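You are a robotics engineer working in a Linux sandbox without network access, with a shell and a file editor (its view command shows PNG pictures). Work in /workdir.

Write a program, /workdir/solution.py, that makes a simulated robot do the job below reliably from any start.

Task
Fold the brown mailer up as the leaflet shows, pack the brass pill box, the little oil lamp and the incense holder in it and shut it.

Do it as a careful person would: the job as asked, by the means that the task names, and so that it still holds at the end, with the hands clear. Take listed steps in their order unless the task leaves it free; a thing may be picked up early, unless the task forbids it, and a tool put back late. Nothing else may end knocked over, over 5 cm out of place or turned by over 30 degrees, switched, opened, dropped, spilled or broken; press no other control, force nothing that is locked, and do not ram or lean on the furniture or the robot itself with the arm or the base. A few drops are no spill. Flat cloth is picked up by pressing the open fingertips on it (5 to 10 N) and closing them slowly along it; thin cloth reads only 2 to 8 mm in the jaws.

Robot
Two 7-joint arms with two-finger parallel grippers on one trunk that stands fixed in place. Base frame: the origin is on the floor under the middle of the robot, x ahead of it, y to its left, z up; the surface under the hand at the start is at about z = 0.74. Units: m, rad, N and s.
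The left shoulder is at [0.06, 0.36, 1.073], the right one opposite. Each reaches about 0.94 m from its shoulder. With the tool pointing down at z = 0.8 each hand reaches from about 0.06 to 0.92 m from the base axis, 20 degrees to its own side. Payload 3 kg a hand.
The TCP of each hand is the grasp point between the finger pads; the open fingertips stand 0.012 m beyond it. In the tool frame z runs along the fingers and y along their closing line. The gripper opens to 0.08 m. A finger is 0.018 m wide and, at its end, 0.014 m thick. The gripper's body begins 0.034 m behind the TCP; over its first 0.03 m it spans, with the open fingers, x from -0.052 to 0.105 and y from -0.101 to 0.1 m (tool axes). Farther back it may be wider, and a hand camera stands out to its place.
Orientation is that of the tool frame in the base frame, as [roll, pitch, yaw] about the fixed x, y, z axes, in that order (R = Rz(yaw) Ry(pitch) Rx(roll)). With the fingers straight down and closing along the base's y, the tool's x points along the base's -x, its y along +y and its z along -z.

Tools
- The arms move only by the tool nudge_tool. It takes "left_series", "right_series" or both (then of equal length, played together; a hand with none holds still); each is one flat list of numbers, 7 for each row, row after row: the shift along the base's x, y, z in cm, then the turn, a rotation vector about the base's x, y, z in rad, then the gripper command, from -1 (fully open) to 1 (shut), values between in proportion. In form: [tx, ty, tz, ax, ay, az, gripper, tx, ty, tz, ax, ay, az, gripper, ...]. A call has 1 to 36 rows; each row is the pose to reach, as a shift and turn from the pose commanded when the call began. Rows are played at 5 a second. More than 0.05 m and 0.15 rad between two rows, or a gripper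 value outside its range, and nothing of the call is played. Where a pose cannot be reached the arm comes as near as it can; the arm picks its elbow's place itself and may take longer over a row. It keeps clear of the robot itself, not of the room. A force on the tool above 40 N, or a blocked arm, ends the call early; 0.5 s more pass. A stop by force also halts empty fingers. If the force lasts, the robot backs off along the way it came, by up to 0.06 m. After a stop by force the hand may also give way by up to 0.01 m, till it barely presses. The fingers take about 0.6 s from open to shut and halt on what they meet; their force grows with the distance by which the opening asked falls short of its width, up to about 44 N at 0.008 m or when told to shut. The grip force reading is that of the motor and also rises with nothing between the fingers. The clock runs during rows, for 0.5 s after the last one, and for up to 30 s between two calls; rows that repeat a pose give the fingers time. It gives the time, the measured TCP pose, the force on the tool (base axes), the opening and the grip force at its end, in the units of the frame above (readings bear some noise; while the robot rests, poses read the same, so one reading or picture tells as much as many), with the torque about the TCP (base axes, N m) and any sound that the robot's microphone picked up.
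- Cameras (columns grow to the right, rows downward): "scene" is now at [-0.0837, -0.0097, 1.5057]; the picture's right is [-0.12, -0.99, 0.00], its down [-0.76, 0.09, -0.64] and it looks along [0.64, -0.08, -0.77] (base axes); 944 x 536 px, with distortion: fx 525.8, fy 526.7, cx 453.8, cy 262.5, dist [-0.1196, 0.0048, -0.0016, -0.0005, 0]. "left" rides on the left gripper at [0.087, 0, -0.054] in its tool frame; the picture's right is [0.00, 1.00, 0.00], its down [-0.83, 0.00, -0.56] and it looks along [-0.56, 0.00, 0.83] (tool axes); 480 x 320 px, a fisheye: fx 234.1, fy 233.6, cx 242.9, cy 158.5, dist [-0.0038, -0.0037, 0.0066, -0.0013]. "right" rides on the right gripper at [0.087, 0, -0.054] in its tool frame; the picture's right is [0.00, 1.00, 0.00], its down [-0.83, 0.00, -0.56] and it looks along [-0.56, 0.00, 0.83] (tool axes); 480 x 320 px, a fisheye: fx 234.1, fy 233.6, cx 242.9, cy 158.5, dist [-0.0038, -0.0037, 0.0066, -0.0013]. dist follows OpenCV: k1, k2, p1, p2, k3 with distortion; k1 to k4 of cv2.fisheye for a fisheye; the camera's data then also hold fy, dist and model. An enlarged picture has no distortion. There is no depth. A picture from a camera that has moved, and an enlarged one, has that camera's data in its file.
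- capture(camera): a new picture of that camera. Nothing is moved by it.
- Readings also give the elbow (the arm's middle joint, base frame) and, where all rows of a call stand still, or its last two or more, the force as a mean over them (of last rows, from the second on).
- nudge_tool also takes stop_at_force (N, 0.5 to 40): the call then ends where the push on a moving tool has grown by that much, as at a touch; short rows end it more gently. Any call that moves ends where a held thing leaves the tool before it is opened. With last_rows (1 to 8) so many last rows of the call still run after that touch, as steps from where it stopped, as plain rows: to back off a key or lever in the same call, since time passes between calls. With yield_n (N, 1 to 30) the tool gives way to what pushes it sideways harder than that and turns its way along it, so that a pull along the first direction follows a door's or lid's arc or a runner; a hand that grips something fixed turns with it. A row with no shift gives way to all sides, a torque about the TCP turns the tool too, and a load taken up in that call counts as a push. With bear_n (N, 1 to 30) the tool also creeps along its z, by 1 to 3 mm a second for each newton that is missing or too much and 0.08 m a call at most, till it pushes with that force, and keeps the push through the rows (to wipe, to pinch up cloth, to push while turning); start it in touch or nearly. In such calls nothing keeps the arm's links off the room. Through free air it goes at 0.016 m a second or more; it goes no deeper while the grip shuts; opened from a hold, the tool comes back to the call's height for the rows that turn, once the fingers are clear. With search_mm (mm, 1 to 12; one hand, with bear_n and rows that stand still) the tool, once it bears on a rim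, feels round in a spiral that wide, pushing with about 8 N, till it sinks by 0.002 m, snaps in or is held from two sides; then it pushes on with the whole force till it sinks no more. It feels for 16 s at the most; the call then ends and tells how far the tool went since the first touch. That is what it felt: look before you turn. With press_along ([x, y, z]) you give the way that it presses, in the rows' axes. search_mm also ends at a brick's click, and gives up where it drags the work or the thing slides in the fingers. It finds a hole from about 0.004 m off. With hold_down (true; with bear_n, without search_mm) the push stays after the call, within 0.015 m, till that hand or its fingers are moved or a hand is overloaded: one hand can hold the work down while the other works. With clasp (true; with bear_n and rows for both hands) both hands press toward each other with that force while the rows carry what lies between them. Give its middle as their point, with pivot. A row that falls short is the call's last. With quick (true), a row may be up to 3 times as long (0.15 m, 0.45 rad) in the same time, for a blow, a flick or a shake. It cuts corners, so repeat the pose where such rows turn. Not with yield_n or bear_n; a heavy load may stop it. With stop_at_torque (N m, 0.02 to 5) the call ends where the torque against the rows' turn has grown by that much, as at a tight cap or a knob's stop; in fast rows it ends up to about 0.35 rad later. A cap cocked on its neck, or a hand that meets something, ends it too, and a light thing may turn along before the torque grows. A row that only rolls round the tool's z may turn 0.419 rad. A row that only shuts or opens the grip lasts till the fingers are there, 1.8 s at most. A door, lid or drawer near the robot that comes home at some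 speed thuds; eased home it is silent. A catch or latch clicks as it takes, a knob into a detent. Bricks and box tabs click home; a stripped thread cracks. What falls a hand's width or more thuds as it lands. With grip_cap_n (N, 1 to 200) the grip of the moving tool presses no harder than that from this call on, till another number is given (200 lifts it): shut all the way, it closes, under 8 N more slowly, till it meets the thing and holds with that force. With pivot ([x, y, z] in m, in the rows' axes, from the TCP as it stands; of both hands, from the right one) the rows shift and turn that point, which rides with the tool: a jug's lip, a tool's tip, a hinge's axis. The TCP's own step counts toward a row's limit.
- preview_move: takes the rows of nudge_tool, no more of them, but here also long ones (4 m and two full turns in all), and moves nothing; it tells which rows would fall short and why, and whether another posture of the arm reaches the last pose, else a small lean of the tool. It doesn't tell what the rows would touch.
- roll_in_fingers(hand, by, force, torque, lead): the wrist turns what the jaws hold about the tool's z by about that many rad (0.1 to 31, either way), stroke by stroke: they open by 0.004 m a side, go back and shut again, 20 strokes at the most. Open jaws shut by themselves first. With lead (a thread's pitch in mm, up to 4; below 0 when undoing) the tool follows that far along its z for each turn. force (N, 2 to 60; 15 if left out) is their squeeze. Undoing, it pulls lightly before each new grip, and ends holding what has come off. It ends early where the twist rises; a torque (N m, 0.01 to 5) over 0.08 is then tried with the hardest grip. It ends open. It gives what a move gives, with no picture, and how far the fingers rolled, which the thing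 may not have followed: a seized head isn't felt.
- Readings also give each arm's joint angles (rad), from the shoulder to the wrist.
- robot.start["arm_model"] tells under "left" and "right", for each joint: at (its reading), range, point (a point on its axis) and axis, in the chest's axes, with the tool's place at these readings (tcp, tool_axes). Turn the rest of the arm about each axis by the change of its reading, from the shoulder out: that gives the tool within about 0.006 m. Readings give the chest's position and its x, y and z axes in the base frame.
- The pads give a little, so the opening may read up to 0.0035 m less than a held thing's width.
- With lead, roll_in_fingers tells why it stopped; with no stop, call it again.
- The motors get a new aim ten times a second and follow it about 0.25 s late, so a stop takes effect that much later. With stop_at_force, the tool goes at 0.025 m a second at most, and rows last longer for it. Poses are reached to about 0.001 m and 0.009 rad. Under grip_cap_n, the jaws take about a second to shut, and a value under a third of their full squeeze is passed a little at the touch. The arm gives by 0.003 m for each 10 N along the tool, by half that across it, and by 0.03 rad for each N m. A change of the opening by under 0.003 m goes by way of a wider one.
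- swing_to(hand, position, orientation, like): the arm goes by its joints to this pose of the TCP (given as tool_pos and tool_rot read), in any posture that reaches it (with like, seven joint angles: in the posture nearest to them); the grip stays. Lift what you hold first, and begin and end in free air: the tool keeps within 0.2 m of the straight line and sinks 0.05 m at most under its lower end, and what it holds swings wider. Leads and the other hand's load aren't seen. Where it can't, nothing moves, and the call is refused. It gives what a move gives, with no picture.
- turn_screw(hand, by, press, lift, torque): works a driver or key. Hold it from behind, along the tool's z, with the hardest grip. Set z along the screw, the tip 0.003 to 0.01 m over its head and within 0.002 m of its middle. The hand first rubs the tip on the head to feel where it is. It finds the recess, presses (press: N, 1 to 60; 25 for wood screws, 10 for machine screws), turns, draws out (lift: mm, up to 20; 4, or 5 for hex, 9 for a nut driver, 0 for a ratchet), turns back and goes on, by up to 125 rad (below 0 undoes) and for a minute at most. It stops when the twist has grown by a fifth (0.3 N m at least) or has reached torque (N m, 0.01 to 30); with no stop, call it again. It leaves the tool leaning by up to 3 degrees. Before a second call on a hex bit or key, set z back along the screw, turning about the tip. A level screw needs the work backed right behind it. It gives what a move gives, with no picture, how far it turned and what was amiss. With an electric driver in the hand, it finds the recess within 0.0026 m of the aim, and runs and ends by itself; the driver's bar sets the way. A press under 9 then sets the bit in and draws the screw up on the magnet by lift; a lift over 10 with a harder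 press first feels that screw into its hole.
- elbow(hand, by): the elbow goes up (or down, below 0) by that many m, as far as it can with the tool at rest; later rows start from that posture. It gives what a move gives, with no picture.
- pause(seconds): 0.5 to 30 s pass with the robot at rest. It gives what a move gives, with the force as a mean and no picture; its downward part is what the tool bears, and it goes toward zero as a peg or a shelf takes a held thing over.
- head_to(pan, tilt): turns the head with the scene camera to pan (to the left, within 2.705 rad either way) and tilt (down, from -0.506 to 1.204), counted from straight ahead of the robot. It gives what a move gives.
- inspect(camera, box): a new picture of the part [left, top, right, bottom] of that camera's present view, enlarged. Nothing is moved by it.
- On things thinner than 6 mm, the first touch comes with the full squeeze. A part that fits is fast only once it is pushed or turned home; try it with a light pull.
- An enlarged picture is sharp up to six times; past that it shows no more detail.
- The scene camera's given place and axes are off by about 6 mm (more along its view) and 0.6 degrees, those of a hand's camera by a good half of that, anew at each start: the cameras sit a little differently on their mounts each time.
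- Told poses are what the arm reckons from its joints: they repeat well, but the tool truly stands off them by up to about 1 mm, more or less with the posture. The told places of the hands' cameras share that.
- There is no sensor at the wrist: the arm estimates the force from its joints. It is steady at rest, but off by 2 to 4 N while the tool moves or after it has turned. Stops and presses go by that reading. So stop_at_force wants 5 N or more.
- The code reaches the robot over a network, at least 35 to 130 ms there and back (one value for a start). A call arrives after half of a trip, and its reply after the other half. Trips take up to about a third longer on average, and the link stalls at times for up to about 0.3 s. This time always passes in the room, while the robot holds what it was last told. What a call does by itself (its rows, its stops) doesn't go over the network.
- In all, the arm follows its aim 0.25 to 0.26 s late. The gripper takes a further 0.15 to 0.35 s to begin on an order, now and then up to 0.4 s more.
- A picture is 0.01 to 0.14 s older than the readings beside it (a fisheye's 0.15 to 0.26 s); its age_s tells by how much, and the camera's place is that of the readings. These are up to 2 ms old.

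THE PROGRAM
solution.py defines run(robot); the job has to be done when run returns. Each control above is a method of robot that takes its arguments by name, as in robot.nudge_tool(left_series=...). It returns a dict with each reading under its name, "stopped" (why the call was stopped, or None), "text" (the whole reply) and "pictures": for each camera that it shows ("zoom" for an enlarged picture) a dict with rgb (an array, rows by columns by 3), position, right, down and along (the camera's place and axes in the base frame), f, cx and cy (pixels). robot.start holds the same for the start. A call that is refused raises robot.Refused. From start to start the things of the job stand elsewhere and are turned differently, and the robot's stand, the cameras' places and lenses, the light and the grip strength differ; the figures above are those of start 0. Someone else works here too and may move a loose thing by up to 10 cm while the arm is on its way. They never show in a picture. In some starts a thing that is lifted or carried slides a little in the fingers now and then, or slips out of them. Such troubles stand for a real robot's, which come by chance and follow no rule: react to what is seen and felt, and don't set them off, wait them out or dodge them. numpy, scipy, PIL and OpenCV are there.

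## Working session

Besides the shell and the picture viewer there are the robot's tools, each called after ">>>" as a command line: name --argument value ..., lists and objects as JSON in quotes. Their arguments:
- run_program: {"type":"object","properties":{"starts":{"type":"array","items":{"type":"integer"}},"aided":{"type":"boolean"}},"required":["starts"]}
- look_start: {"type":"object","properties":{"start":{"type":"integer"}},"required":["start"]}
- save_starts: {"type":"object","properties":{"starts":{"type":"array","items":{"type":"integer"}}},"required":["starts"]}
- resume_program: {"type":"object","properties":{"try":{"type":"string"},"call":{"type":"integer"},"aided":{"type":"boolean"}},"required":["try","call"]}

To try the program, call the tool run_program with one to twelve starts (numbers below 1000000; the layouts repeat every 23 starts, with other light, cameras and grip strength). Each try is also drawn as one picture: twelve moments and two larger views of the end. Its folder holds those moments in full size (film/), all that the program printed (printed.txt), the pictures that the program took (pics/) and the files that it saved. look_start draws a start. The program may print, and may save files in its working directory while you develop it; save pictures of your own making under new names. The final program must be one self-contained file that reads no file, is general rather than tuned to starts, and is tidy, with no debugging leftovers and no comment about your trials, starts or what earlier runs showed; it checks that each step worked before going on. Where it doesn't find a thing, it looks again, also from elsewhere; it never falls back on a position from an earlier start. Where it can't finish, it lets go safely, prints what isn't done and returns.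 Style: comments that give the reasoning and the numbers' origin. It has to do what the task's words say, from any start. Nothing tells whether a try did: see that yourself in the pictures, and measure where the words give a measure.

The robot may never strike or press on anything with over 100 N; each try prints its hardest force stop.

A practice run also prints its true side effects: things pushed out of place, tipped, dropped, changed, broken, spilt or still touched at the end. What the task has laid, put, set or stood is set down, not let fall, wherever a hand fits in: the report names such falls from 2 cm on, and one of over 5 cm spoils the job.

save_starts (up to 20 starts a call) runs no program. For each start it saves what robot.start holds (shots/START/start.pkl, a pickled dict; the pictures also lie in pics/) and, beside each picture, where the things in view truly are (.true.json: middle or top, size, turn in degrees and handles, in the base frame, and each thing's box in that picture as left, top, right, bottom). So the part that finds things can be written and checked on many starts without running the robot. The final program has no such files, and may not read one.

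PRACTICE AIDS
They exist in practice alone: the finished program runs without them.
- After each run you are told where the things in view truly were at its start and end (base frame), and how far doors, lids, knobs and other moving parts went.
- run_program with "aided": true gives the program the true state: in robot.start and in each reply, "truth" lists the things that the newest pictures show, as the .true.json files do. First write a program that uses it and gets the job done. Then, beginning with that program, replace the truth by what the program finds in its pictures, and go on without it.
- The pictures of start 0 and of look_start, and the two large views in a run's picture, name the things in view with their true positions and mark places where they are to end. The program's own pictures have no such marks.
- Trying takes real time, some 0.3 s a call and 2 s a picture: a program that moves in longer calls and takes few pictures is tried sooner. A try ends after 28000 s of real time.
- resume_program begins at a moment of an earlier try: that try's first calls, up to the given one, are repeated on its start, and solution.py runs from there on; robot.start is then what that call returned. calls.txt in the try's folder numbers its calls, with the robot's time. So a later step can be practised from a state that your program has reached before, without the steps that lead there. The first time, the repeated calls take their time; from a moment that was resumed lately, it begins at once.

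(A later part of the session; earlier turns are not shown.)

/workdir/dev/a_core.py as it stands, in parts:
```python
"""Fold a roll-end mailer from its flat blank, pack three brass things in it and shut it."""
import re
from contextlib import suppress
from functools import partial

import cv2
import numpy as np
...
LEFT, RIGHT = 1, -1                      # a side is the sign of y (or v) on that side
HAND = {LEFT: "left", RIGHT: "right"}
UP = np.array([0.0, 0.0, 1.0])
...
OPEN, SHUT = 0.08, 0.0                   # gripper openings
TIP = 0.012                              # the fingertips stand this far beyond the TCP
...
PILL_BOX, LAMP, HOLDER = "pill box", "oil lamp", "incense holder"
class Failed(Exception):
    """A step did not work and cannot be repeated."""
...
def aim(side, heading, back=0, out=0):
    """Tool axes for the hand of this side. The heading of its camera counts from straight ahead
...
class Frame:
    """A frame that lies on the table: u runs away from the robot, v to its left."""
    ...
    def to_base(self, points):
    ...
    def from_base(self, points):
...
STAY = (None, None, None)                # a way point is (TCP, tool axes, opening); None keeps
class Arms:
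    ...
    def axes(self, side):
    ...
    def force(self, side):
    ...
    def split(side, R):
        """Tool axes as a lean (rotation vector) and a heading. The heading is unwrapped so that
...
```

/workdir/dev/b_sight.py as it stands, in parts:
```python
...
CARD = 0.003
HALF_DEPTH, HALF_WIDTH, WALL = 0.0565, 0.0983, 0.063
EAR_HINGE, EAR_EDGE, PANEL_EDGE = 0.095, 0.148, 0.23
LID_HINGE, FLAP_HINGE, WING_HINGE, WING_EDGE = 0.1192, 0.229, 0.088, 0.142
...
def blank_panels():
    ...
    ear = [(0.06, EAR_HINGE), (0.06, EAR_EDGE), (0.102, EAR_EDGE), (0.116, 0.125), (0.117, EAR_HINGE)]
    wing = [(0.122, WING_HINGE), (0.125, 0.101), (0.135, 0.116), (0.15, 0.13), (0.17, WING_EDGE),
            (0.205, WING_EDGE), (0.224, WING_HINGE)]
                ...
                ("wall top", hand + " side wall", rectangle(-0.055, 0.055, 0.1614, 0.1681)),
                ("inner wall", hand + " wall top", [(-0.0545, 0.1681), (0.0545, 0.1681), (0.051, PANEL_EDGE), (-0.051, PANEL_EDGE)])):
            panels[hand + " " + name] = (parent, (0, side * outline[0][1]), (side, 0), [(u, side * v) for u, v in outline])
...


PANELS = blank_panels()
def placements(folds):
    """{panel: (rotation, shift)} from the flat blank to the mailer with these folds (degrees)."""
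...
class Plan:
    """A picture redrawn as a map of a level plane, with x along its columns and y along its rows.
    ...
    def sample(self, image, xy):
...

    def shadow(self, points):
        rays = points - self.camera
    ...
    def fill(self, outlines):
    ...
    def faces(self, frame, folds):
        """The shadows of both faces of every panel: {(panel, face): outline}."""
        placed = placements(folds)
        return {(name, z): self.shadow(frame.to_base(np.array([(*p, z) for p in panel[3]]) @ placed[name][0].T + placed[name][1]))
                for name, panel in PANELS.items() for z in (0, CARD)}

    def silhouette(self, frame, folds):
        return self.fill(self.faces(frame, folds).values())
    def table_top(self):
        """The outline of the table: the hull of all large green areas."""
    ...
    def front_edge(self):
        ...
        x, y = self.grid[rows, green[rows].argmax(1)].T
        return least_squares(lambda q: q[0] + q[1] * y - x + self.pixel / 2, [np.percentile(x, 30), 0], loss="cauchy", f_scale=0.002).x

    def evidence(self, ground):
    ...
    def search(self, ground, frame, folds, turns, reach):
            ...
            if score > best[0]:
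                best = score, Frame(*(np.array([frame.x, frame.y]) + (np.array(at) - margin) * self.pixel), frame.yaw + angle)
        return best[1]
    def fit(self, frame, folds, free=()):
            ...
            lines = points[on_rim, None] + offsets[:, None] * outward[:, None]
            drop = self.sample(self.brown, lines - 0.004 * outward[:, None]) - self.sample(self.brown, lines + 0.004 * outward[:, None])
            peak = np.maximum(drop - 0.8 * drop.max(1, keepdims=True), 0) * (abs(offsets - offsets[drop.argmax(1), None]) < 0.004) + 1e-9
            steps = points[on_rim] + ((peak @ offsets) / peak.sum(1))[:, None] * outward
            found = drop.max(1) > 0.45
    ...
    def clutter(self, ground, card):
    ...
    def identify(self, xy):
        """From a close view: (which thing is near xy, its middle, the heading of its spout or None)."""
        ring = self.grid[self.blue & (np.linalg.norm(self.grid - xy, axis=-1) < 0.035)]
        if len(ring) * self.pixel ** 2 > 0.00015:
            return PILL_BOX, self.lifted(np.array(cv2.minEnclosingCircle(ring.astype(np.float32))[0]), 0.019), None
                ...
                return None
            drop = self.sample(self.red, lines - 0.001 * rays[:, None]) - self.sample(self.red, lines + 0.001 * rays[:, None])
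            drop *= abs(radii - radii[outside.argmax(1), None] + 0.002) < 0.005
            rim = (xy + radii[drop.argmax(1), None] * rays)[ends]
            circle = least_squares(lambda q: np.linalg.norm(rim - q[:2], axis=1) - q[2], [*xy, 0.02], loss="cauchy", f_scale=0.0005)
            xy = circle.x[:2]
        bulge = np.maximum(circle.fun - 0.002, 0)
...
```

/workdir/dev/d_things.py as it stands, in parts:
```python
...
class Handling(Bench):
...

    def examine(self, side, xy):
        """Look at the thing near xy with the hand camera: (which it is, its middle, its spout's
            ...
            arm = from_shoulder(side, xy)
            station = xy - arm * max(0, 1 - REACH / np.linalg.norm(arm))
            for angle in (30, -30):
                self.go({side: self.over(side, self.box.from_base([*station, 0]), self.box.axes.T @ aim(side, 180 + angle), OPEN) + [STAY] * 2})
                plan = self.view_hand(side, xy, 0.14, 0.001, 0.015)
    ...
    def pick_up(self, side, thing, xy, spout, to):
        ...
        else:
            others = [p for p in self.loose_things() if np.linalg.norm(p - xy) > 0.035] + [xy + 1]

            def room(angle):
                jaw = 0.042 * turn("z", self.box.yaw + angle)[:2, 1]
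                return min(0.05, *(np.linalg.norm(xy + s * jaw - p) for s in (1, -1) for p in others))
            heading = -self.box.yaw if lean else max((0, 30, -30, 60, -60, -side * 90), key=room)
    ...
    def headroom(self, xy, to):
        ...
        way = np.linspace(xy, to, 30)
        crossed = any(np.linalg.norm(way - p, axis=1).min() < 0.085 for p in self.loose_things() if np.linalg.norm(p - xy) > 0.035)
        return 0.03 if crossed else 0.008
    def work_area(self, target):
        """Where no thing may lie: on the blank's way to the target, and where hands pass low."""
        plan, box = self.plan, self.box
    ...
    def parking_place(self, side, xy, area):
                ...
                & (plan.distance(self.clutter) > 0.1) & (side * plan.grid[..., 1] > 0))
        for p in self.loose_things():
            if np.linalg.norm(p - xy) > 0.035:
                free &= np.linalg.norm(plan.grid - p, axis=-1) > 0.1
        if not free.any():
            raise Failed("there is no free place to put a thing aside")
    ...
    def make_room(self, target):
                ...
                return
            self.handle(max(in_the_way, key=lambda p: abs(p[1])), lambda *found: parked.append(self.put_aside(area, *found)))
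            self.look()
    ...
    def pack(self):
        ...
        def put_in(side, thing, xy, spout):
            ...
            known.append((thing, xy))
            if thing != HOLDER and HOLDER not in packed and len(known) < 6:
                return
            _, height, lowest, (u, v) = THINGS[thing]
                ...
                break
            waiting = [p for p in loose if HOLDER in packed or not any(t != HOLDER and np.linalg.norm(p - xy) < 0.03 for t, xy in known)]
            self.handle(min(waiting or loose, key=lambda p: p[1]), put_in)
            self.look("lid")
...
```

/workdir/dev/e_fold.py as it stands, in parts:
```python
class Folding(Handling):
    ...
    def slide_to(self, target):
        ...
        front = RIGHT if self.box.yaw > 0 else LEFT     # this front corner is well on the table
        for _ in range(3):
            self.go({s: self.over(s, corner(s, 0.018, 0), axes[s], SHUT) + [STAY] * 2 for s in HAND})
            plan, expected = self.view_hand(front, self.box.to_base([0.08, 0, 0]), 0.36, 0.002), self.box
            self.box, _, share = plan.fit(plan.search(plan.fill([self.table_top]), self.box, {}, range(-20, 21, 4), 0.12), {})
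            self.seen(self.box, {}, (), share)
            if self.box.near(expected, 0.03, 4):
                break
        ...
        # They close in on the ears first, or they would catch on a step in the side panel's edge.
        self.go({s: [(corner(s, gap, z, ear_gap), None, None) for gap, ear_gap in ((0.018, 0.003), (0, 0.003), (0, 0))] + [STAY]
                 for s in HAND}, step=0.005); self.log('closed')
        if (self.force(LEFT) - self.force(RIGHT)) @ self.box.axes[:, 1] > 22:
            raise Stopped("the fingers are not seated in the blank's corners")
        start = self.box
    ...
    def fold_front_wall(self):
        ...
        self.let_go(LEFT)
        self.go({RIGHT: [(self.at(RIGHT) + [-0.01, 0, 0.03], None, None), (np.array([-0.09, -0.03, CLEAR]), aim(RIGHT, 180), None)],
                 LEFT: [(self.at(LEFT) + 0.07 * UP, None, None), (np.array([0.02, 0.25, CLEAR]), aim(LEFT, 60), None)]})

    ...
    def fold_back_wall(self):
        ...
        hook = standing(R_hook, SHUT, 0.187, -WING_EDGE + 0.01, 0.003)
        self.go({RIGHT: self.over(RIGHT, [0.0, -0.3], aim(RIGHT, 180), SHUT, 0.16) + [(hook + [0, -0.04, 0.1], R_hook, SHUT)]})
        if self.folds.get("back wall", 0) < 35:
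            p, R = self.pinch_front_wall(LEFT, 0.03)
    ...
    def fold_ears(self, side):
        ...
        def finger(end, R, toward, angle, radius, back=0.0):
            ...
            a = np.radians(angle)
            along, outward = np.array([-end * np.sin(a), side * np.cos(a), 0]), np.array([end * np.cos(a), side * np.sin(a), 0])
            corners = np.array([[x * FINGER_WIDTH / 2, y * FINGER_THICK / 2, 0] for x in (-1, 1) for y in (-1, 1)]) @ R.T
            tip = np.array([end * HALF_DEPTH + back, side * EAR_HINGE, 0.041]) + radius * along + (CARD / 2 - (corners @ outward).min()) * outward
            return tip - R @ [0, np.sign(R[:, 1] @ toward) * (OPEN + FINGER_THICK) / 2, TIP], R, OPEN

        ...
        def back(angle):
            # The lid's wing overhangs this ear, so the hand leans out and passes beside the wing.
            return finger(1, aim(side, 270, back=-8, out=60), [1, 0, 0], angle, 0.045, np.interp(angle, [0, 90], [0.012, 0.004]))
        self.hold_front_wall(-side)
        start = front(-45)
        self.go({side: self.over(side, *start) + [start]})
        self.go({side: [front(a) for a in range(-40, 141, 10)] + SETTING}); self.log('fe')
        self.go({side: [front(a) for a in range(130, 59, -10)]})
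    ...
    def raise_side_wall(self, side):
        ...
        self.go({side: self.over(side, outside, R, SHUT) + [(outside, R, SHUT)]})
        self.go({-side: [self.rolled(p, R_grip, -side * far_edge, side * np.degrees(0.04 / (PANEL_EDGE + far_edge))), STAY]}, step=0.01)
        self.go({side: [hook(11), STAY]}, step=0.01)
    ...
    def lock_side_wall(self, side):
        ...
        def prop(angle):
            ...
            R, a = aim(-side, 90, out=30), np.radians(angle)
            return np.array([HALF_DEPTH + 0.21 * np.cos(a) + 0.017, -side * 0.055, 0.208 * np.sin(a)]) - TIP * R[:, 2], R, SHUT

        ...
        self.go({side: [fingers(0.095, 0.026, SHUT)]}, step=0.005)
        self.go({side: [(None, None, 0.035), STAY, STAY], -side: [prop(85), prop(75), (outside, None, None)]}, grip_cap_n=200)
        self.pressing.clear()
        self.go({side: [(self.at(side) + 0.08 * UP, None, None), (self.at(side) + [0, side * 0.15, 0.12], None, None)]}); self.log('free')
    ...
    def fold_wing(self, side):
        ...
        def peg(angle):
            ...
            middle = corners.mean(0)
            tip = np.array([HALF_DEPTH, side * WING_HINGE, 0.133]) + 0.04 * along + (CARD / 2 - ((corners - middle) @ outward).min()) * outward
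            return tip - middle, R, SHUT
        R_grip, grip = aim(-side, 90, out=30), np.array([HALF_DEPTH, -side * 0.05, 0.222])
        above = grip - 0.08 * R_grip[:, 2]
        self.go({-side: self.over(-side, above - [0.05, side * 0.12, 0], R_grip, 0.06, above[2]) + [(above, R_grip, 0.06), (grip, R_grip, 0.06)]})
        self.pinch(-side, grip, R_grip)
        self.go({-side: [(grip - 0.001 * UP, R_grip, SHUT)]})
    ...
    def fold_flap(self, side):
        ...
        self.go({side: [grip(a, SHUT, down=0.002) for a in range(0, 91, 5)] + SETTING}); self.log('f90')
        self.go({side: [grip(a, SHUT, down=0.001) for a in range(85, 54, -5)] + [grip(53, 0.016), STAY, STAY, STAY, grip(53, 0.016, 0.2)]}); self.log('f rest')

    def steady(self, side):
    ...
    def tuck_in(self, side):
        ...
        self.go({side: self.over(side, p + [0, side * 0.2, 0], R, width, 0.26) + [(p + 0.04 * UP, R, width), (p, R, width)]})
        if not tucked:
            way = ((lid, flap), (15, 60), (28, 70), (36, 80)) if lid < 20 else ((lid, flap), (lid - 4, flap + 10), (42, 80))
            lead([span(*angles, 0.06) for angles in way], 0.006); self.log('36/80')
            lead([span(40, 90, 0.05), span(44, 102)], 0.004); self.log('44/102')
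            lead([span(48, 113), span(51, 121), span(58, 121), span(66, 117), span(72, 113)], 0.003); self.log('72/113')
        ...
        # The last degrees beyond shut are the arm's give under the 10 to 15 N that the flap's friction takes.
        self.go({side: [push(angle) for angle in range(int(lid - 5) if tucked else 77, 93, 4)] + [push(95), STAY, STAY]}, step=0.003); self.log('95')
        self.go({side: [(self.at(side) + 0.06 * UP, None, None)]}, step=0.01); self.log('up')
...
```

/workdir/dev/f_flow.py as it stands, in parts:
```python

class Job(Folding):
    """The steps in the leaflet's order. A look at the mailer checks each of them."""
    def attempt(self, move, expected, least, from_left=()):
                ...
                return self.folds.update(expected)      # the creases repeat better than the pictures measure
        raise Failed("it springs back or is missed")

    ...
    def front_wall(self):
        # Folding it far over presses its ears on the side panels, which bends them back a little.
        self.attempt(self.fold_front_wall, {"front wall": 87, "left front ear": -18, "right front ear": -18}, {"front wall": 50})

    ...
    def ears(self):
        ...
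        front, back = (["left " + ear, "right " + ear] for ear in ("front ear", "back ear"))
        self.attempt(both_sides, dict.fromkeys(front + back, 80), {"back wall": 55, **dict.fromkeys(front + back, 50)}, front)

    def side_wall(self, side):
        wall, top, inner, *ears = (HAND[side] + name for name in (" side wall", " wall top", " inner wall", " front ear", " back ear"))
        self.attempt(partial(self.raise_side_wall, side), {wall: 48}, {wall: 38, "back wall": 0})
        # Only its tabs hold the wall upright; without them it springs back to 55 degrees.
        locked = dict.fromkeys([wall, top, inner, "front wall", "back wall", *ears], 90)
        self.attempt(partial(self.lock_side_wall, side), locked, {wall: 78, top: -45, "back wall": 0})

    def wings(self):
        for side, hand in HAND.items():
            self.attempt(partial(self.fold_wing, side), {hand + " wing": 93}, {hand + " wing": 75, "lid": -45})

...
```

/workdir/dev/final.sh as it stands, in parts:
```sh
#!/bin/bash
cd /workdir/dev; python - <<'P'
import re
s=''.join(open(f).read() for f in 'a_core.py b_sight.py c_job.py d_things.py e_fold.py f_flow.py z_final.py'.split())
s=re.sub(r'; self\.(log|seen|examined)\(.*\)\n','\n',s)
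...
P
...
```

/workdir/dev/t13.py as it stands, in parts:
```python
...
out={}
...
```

```bash
cd /workdir/dev; cat > /tmp/ed.py <<'E'
import sys; sys.path.insert(0,'/workdir/dev')
from sub import *
f='a_core.py'
sub(f,'''"""Fold a roll-end mailer from its flat blank, pack three brass things in it and shut it."""''',
'''"""Fold a roll-end mailer from its flat blank, pack three brass things in it and shut it.

The mailer is modelled as flat panels on creases. Its silhouette, matched against the green table,
tells where it lies and how far each panel is folded; all moves are made in the mailer's own frame.
Lengths are in m. Angles are in degrees, except for the robot's joints and head.
"""''')
f='b_sight.py'
sub(f,'''    wing = [(0.122''','''    inner = [(-0.0545, 0.1681), (0.0545, 0.1681), (0.051, PANEL_EDGE), (-0.051, PANEL_EDGE)]
    wing = [(0.122''')
sub(f,'''hand + " wall top", [(-0.0545, 0.1681), (0.0545, 0.1681), (0.051, PANEL_EDGE), (-0.051, PANEL_EDGE)])):''','''hand + " wall top", inner)):''')
between(f,'''        placed = placements(folds)
        return {(name, z)''','''    def silhouette''','''        placed, faces = placements(folds), {}
        for name, (*_, outline) in PANELS.items():
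            R, shift = placed[name]
            for z in (0, CARD):
                faces[name, z] = self.shadow(frame.to_base(np.array([(*p, z) for p in outline]) @ R.T + shift))
        return faces

''')
sub(f,'''        return least_squares(lambda q: q[0] + q[1] * y - x + self.pixel / 2, [np.percentile(x, 30), 0], loss="cauchy", f_scale=0.002).x''',
'''        return least_squares(lambda q: q[0] + q[1] * y - x + self.pixel / 2, [np.percentile(x, 30), 0],
                             loss="cauchy", f_scale=0.002).x''')
sub(f,'''                best = score, Frame(*(np.array([frame.x, frame.y]) + (np.array(at) - margin) * self.pixel), frame.yaw + angle)''',
'''                best = score, Frame(*(frame.origin[:2] + (np.array(at) - margin) * self.pixel), frame.yaw + angle)''')
sub(f,'''    def shadow(self, points):''','''    def drop(self, image, xy, step):
        """How much the image falls from xy - step to xy + step."""
        return self.sample(image, xy - step) - self.sample(image, xy + step)

    def shadow(self, points):''')
sub(f,'''            drop = self.sample(self.brown, lines - 0.004 * outward[:, None]) - self.sample(self.brown, lines + 0.004 * outward[:, None])
            peak = np.maximum(drop - 0.8 * drop.max(1, keepdims=True), 0) * (abs(offsets - offsets[drop.argmax(1), None]) < 0.004) + 1e-9
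''','''            drop = self.drop(self.brown, lines, 0.004 * outward[:, None])      # an edge is blurred over some 8 mm
            by_peak = abs(offsets - offsets[drop.argmax(1), None]) < 0.004
            peak = np.maximum(drop - 0.8 * drop.max(1, keepdims=True), 0) * by_peak + 1e-9
''')
sub(f,'''            drop = self.sample(self.red, lines - 0.001 * rays[:, None]) - self.sample(self.red, lines + 0.001 * rays[:, None])
''','''            drop = self.drop(self.red, lines, 0.001 * rays[:, None])
''')
sub(f,'''- q[2], [*xy, 0.02], loss="cauchy", f_scale=0.0005)''','''- q[2], [*xy, 0.02],
                                   loss="cauchy", f_scale=0.0005)''')
sub(f,'''        """From a close view: (which thing is near xy, its middle, the heading of its spout or None)."""
''','''        """From a close view: (which thing is near xy, its middle, the heading of its spout or None).
        The pill box has a blue ring 19 mm up, the lamp's rim is 21 mm up and the holder's base 9."""
''')
f='d_things.py'
sub(f,'''            station = xy - arm * max(0, 1 - REACH / np.linalg.norm(arm))
''','''            station = self.box.from_base([*(xy - arm * max(0, 1 - REACH / np.linalg.norm(arm))), 0])
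''')
sub(f,'self.over(side, self.box.from_base([*station, 0]), self.box.axes.T','self.over(side, station, self.box.axes.T')
sub(f,'''    def examine(self, side, xy):''','''    def other_things(self, xy):
        return [p for p in self.loose_things() if np.linalg.norm(p - xy) > 0.035]

    def examine(self, side, xy):''')
sub(f,'''others = [p for p in self.loose_things() if np.linalg.norm(p - xy) > 0.035] + [xy + 1]''','''others = self.other_things(xy)''')
sub(f,'''return min(0.05, *(np.linalg.norm(xy + s * jaw - p) for s in (1, -1) for p in others))''','''return min([0.05] + [np.linalg.norm(xy + s * jaw - p) for s in (1, -1) for p in others])''')
sub(f,'''< 0.085 for p in self.loose_things() if np.linalg.norm(p - xy) > 0.035)''','''< 0.085 for p in self.other_things(xy))''')
sub(f,'''        for p in self.loose_things():
            if np.linalg.norm(p - xy) > 0.035:
                free &= np.linalg.norm(plan.grid - p, axis=-1) > 0.1
''','''        for p in self.other_things(xy):
            free &= np.linalg.norm(plan.grid - p, axis=-1) > 0.1
''')
sub(f,'''            waiting = [p for p in loose if HOLDER in packed or not any(t != HOLDER and np.linalg.norm(p - xy) < 0.03 for t, xy in known)]
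''','''            later = [xy for thing, xy in known if thing != HOLDER and HOLDER not in packed]
            waiting = [p for p in loose if all(np.linalg.norm(p - xy) > 0.03 for xy in later)]
''')
sub(f,'''            if thing != HOLDER and HOLDER not in packed and len(known) < 6:
''','''            if thing != HOLDER and HOLDER not in packed and len(known) < 6:     # but it doesn't wait for ever
''')
sub(f,'''            self.handle(max(in_the_way, key=lambda p: abs(p[1])), lambda *found: parked.append(self.put_aside(area, *found)))''',
'''            outermost = max(in_the_way, key=lambda p: abs(p[1]))
            self.handle(outermost, lambda *found: parked.append(self.put_aside(area, *found)))''')
sub(f,'''        """Where no thing may lie: on the blank's way to the target, and where hands pass low."""''',
'''        """Where no thing may lie: on the blank's way to the target, and where hands pass low,
        which is up to 0.15 m beside the side panels and 0.17 m beside the wings."""''')
f='e_fold.py'
sub(f,'''            self.box, _, share = plan.fit(plan.search(plan.fill([self.table_top]), self.box, {}, range(-20, 21, 4), 0.12), {})
            self.seen(self.box, {}, (), share)
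''','''            found = plan.search(plan.fill([self.table_top]), self.box, {}, range(-20, 21, 4), 0.12)
            self.box = plan.fit(found, {})[0]
            self.seen(self.box, {}, (), 0)
''')
sub(f,'''        for _ in range(3):
            self.go({s: self.over(s, corner(s, 0.018, 0)''','''        for _ in range(3):                              # the blank may have been moved while the hands came
            self.go({s: self.over(s, corner(s, 0.018, 0)''')
sub(f,'''        self.go({s: [(corner(s, gap, z, ear_gap), None, None) for gap, ear_gap in ((0.018, 0.003), (0, 0.003), (0, 0))] + [STAY]
                 for s in HAND}, step=0.005); self.log('closed')
        if (self.force(LEFT) - self.force(RIGHT)) @ self.box.axes[:, 1] > 22:
''','''        gaps = ((0.018, 0.003), (0, 0.003), (0, 0))
        self.go({s: [(corner(s, gap, z, ear_gap), None, None) for gap, ear_gap in gaps] + [STAY] for s in HAND}, step=0.005); self.log('closed')
        if (self.force(LEFT) - self.force(RIGHT)) @ self.box.axes[:, 1] > 22:      # seated, each feels 6 N at most
''')
sub(f,'''        self.go({RIGHT: [(self.at(RIGHT) + [-0.01, 0, 0.03], None, None), (np.array([-0.09, -0.03, CLEAR]), aim(RIGHT, 180), None)],
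                 LEFT: [(self.at(LEFT) + 0.07 * UP, None, None), (np.array([0.02, 0.25, CLEAR]), aim(LEFT, 60), None)]})''',
'''        self.go({RIGHT: [(self.at(RIGHT) + [-0.01, 0, 0.03], None, None), ([-0.09, -0.03, CLEAR], aim(RIGHT, 180), None)],
                 LEFT: [(self.at(LEFT) + 0.07 * UP, None, None), ([0.02, 0.25, CLEAR], aim(LEFT, 60), None)]})''')
sub(f,'''aim(RIGHT, 180), SHUT, 0.16) + [(hook + [0, -0.04, 0.1], R_hook, SHUT)]})''','''aim(RIGHT, 180), SHUT, 0.16)
                 + [(hook + [0, -0.04, 0.1], R_hook, SHUT)]})''')
sub(f,'''            along, outward = np.array([-end * np.sin(a), side * np.cos(a), 0]), np.array([end * np.cos(a), side * np.sin(a), 0])
''','''            along = np.array([-end * np.sin(a), side * np.cos(a), 0])
            outward = np.array([end * np.cos(a), side * np.sin(a), 0])
''')
sub(f,'''            tip = np.array([end * HALF_DEPTH + back, side * EAR_HINGE, 0.041]) + radius * along + (CARD / 2 - (corners @ outward).min()) * outward
''','''            hinge = np.array([end * HALF_DEPTH + back, side * EAR_HINGE, 0.041])
            tip = hinge + radius * along + (CARD / 2 - (corners @ outward).min()) * outward
''')
sub(f,'''            return finger(1, aim(side, 270, back=-8, out=60), [1, 0, 0], angle, 0.045, np.interp(angle, [0, 90], [0.012, 0.004]))''',
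'''            leaning = np.interp(angle, [0, 90], [0.012, 0.004])     # the back wall leans till the finger drags it up
            return finger(1, aim(side, 270, back=-8, out=60), [1, 0, 0], angle, 0.045, leaning)''')
sub(f,'''        self.go({-side: [self.rolled(p, R_grip, -side * far_edge, side * np.degrees(0.04 / (PANEL_EDGE + far_edge))), STAY]}, step=0.01)''',
'''        roll = side * np.degrees(0.04 / (PANEL_EDGE + far_edge))
        self.go({-side: [self.rolled(p, R_grip, -side * far_edge, roll), STAY]}, step=0.01)''')
sub(f,'''            return np.array([HALF_DEPTH + 0.21 * np.cos(a) + 0.017, -side * 0.055, 0.208 * np.sin(a)]) - TIP * R[:, 2], R, SHUT''',
'''            tips = np.array([HALF_DEPTH + 0.21 * np.cos(a) + 0.017, -side * 0.055, 0.208 * np.sin(a)])
            return tips - TIP * R[:, 2], R, SHUT''')
sub(f,'''-side: [prop(85), prop(75), (outside, None, None)]}, grip_cap_n=200)''','''-side: [prop(85), prop(75), (outside, None, None)]},
                grip_cap_n=200)''')
sub(f,'''            tip = np.array([HALF_DEPTH, side * WING_HINGE, 0.133]) + 0.04 * along + (CARD / 2 - ((corners - middle) @ outward).min()) * outward
''','''            hinge = np.array([HALF_DEPTH, side * WING_HINGE, 0.133])      # level with the wing's widest part
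            tip = hinge + 0.04 * along + (CARD / 2 - ((corners - middle) @ outward).min()) * outward
''')
sub(f,'''R_grip, 0.06, above[2]) + [(above, R_grip, 0.06), (grip, R_grip, 0.06)]})''','''R_grip, 0.06, above[2])
                 + [(above, R_grip, 0.06), (grip, R_grip, 0.06)]})''')
sub(f,'''for a in range(85, 54, -5)] + [grip(53, 0.016)''','''for a in range(85, 54, -5)]
                 + [grip(53, 0.016)''')
sub(f,'''        self.go({side: [push(angle) for angle in range(int(lid - 5) if tucked else 77, 93, 4)] + [push(95), STAY, STAY]}, step=0.003)''',
'''        angles = (*range(int(lid - 5) if tucked else 77, 93, 4), 95)
        self.go({side: [push(angle) for angle in angles] + [STAY, STAY]}, step=0.003)''')
sub(f,'''        if not tucked:
            way =''','''        if not tucked:
            # (lid, flap): the flap's edge comes down to the wall's top with the lid at 58 degrees, and
            # passes inside it from 107 on. Bent much beyond 121, the flap would lose its spring.
            way =''')
sub(f,'''        self.hold_front_wall(-side)
        start = fingers(0.225, 0.075)
''','''        self.hold_front_wall(-side)
        # The pad follows the panel's edge: it stands the wall up, rolls its top and takes the inner wall down.
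        start = fingers(0.225, 0.075)
''')
f='f_flow.py'
sub(f,'''class Job(Folding):''','''ANY = -180             # as the least fold: it is measured, since the next move depends on it, but not judged


class Job(Folding):''')
sub(f,'''        self.attempt(self.fold_front_wall, {"front wall": 87, "left front ear": -18, "right front ear": -18}, {"front wall": 50})''',
'''        expected = {"front wall": 87, "left front ear": -18, "right front ear": -18}
        self.attempt(self.fold_front_wall, expected, {"front wall": 50})''')
sub(f,'''        self.attempt(both_sides, dict.fromkeys(front + back, 80), {"back wall": 55, **dict.fromkeys(front + back, 50)}, front)''',
'''        least = {"back wall": 55, **dict.fromkeys(front + back, 50)}
        self.attempt(both_sides, dict.fromkeys(front + back, 80), least, front)''')
sub(f,'''        wall, top, inner, *ears = (HAND[side] + name for name in (" side wall", " wall top", " inner wall", " front ear", " back ear"))
''','''        names = ("side wall", "wall top", "inner wall", "front ear", "back ear")
        wall, top, inner, *ears = (HAND[side] + " " + name for name in names)
''')
sub(f,'{wall: 38, "back wall": 0}','{wall: 38, "back wall": ANY}')
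sub(f,'{wall: 78, top: -45, "back wall": 0}','{wall: 78, top: ANY, inner: ANY, "back wall": ANY}')
sub(f,'"lid": -45','"lid": ANY',2)
sub(f,'raise Failed("it springs back or is missed")','raise Failed("the card springs back or is missed")')
E
python /tmp/ed.py; ./final.sh; awk 'length>125 {print FNR": "$0}' ../solution.py; python t13.py >/dev/null 2>&1; cat > t17.py <<'E'
exec(open('/workdir/dev/off.py').read())
data=pickle.load(open('/workdir/dev/exams.pkl','rb')); bad=0
for p,n,xy in data[::3]:
    pl=Plan(load(p),xy-0.06,xy+0.06,0.001,0.015)
    if pl.sample(pl.brown,xy[None])[0]<0.5: continue
    r=pl.identify(xy); bad+= not r or r[0]!=n
print('misidentified',bad)
class B(Bench):
    def __init__(s): s.clutter=np.False_
    def see(s,d):
        s.plan=Plan(d,(0.2,-0.85),(1.25,0.85),0.002); s.ground=s.plan.fill([s.plan.table_top()])
for run in sorted(glob.glob('/workdir/runs/058_start*')):
    L=open(run+'/log.txt').read().split('\n'); b=B(); b.folds={}; b.box=Frame(0.6,0,0); b.see(load([p for p in sorted(glob.glob(run+'/pics/*scene.png')) if '/000_' not in p][0]))
    box,_,s0=b.match(()); b.clutter=b.plan.clutter(b.ground,b.plan.silhouette(box,{})); out=[]
    b.folds={"front wall":90,"back wall":90,"left front ear":80,"left back ear":80}
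    for hand in ('right','left'):
        l=[l for l in L if l.startswith('seen') and hand+' side wall' in l and 'back wall' not in l][-1]
        b.folds.update({hand+' '+n:90 for n in ("side wall", "wall top", "inner wall", "front ear", "back ear")})
        b.see(at_call(run,int(l.split('#')[1].split()[0]))[1]); b.box=Frame(*map(float,l.split()[1].split(',')))
        free=(hand+' side wall',hand+' wall top',hand+' inner wall','back wall'); r0=b.match(free[:1]); r=b.match(free)
        out.append(([round(r[1][n]) for n in free],round(r[2],2),((r[0].origin-r0[0].origin)[:2]*1e3).round(1).tolist()))
    print(run[-7:],out)
E
python t17.py
```

```text
 1232  8807 68643 /workdir/solution.py
0
misidentified 1
_start0 [([88, 102, 90, 92], np.float64(1.0), [2.0, -0.8]), ([89, 82, 102, 91], np.float64(1.0), [0.6, -0.1])]
_start1 [([90, 101, 87, 93], np.float64(0.98), [1.2, -0.0]), ([90, 78, 90, 92], np.float64(0.96), [0.6, 0.7])]
start12 [([84, 6, 94, 93], np.float64(0.75), [1.6, -0.4]), ([89, 99, 91, 91], np.float64(0.95), [0.7, 0.0])]
start16 [([88, 102, 88, 92], np.float64(0.99), [3.5, -1.5]), ([89, 87, 102, 91], np.float64(0.99), [2.8, 0.0])]
start17 [([89, 99, 90, 93], np.float64(0.99), [1.5, -1.0]), ([90, 100, 87, 92], np.float64(0.98), [1.7, -0.7])]
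start25 [([88, 102, 86, 93], np.float64(1.0), [1.7, -0.5]), ([89, 100, 89, 92], np.float64(0.98), [1.0, 0.1])]
start26 [([90, 102, 90, 93], np.float64(0.99), [2.1, -0.7]), ([89, 100, 90, 92], np.float64(0.99), [0.8, -0.1])]
start29 [([88, 102, 78, 91], np.float64(0.86), [2.4, -0.6]), ([86, 96, 90, 90], np.float64(0.99), [0.6, -0.1])]
```

```bash
cd /workdir && cat dev/final.sh && bash dev/final.sh && wc solution.py && python -c "import ast;ast.parse(open('solution.py').read())" && ls runs | tail -12
```

```text
#!/bin/bash
cd /workdir/dev; python - <<'P'
import re
s=''.join(open(f).read() for f in 'a_core.py b_sight.py c_job.py d_things.py e_fold.py f_flow.py z_final.py'.split())
s=re.sub(r'; self\.(log|seen|examined)\(.*\)\n','\n',s)
s=re.sub(r'(?m)^ *self\.(log|seen|examined)\(.*\)\n','',s)
assert not re.search(r'self\.(log|seen|examined)\b|truth|open\(',s)
open('/workdir/solution.py','w').write(s)
P
python -m py_compile /workdir/solution.py; python -m pyflakes /workdir/solution.py 2>/dev/null; wc /workdir/solution.py; awk 'length>130' /workdir/solution.py | wc -l
 1232  8807 68643 /workdir/solution.py
0
 1232  8807 68643 solution.py
058_start25
058_start26
058_start29
059_start17
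060_start46
060_start51
060_start53
060_start56
060_start57
060_start60
060_start63
060_start67
```

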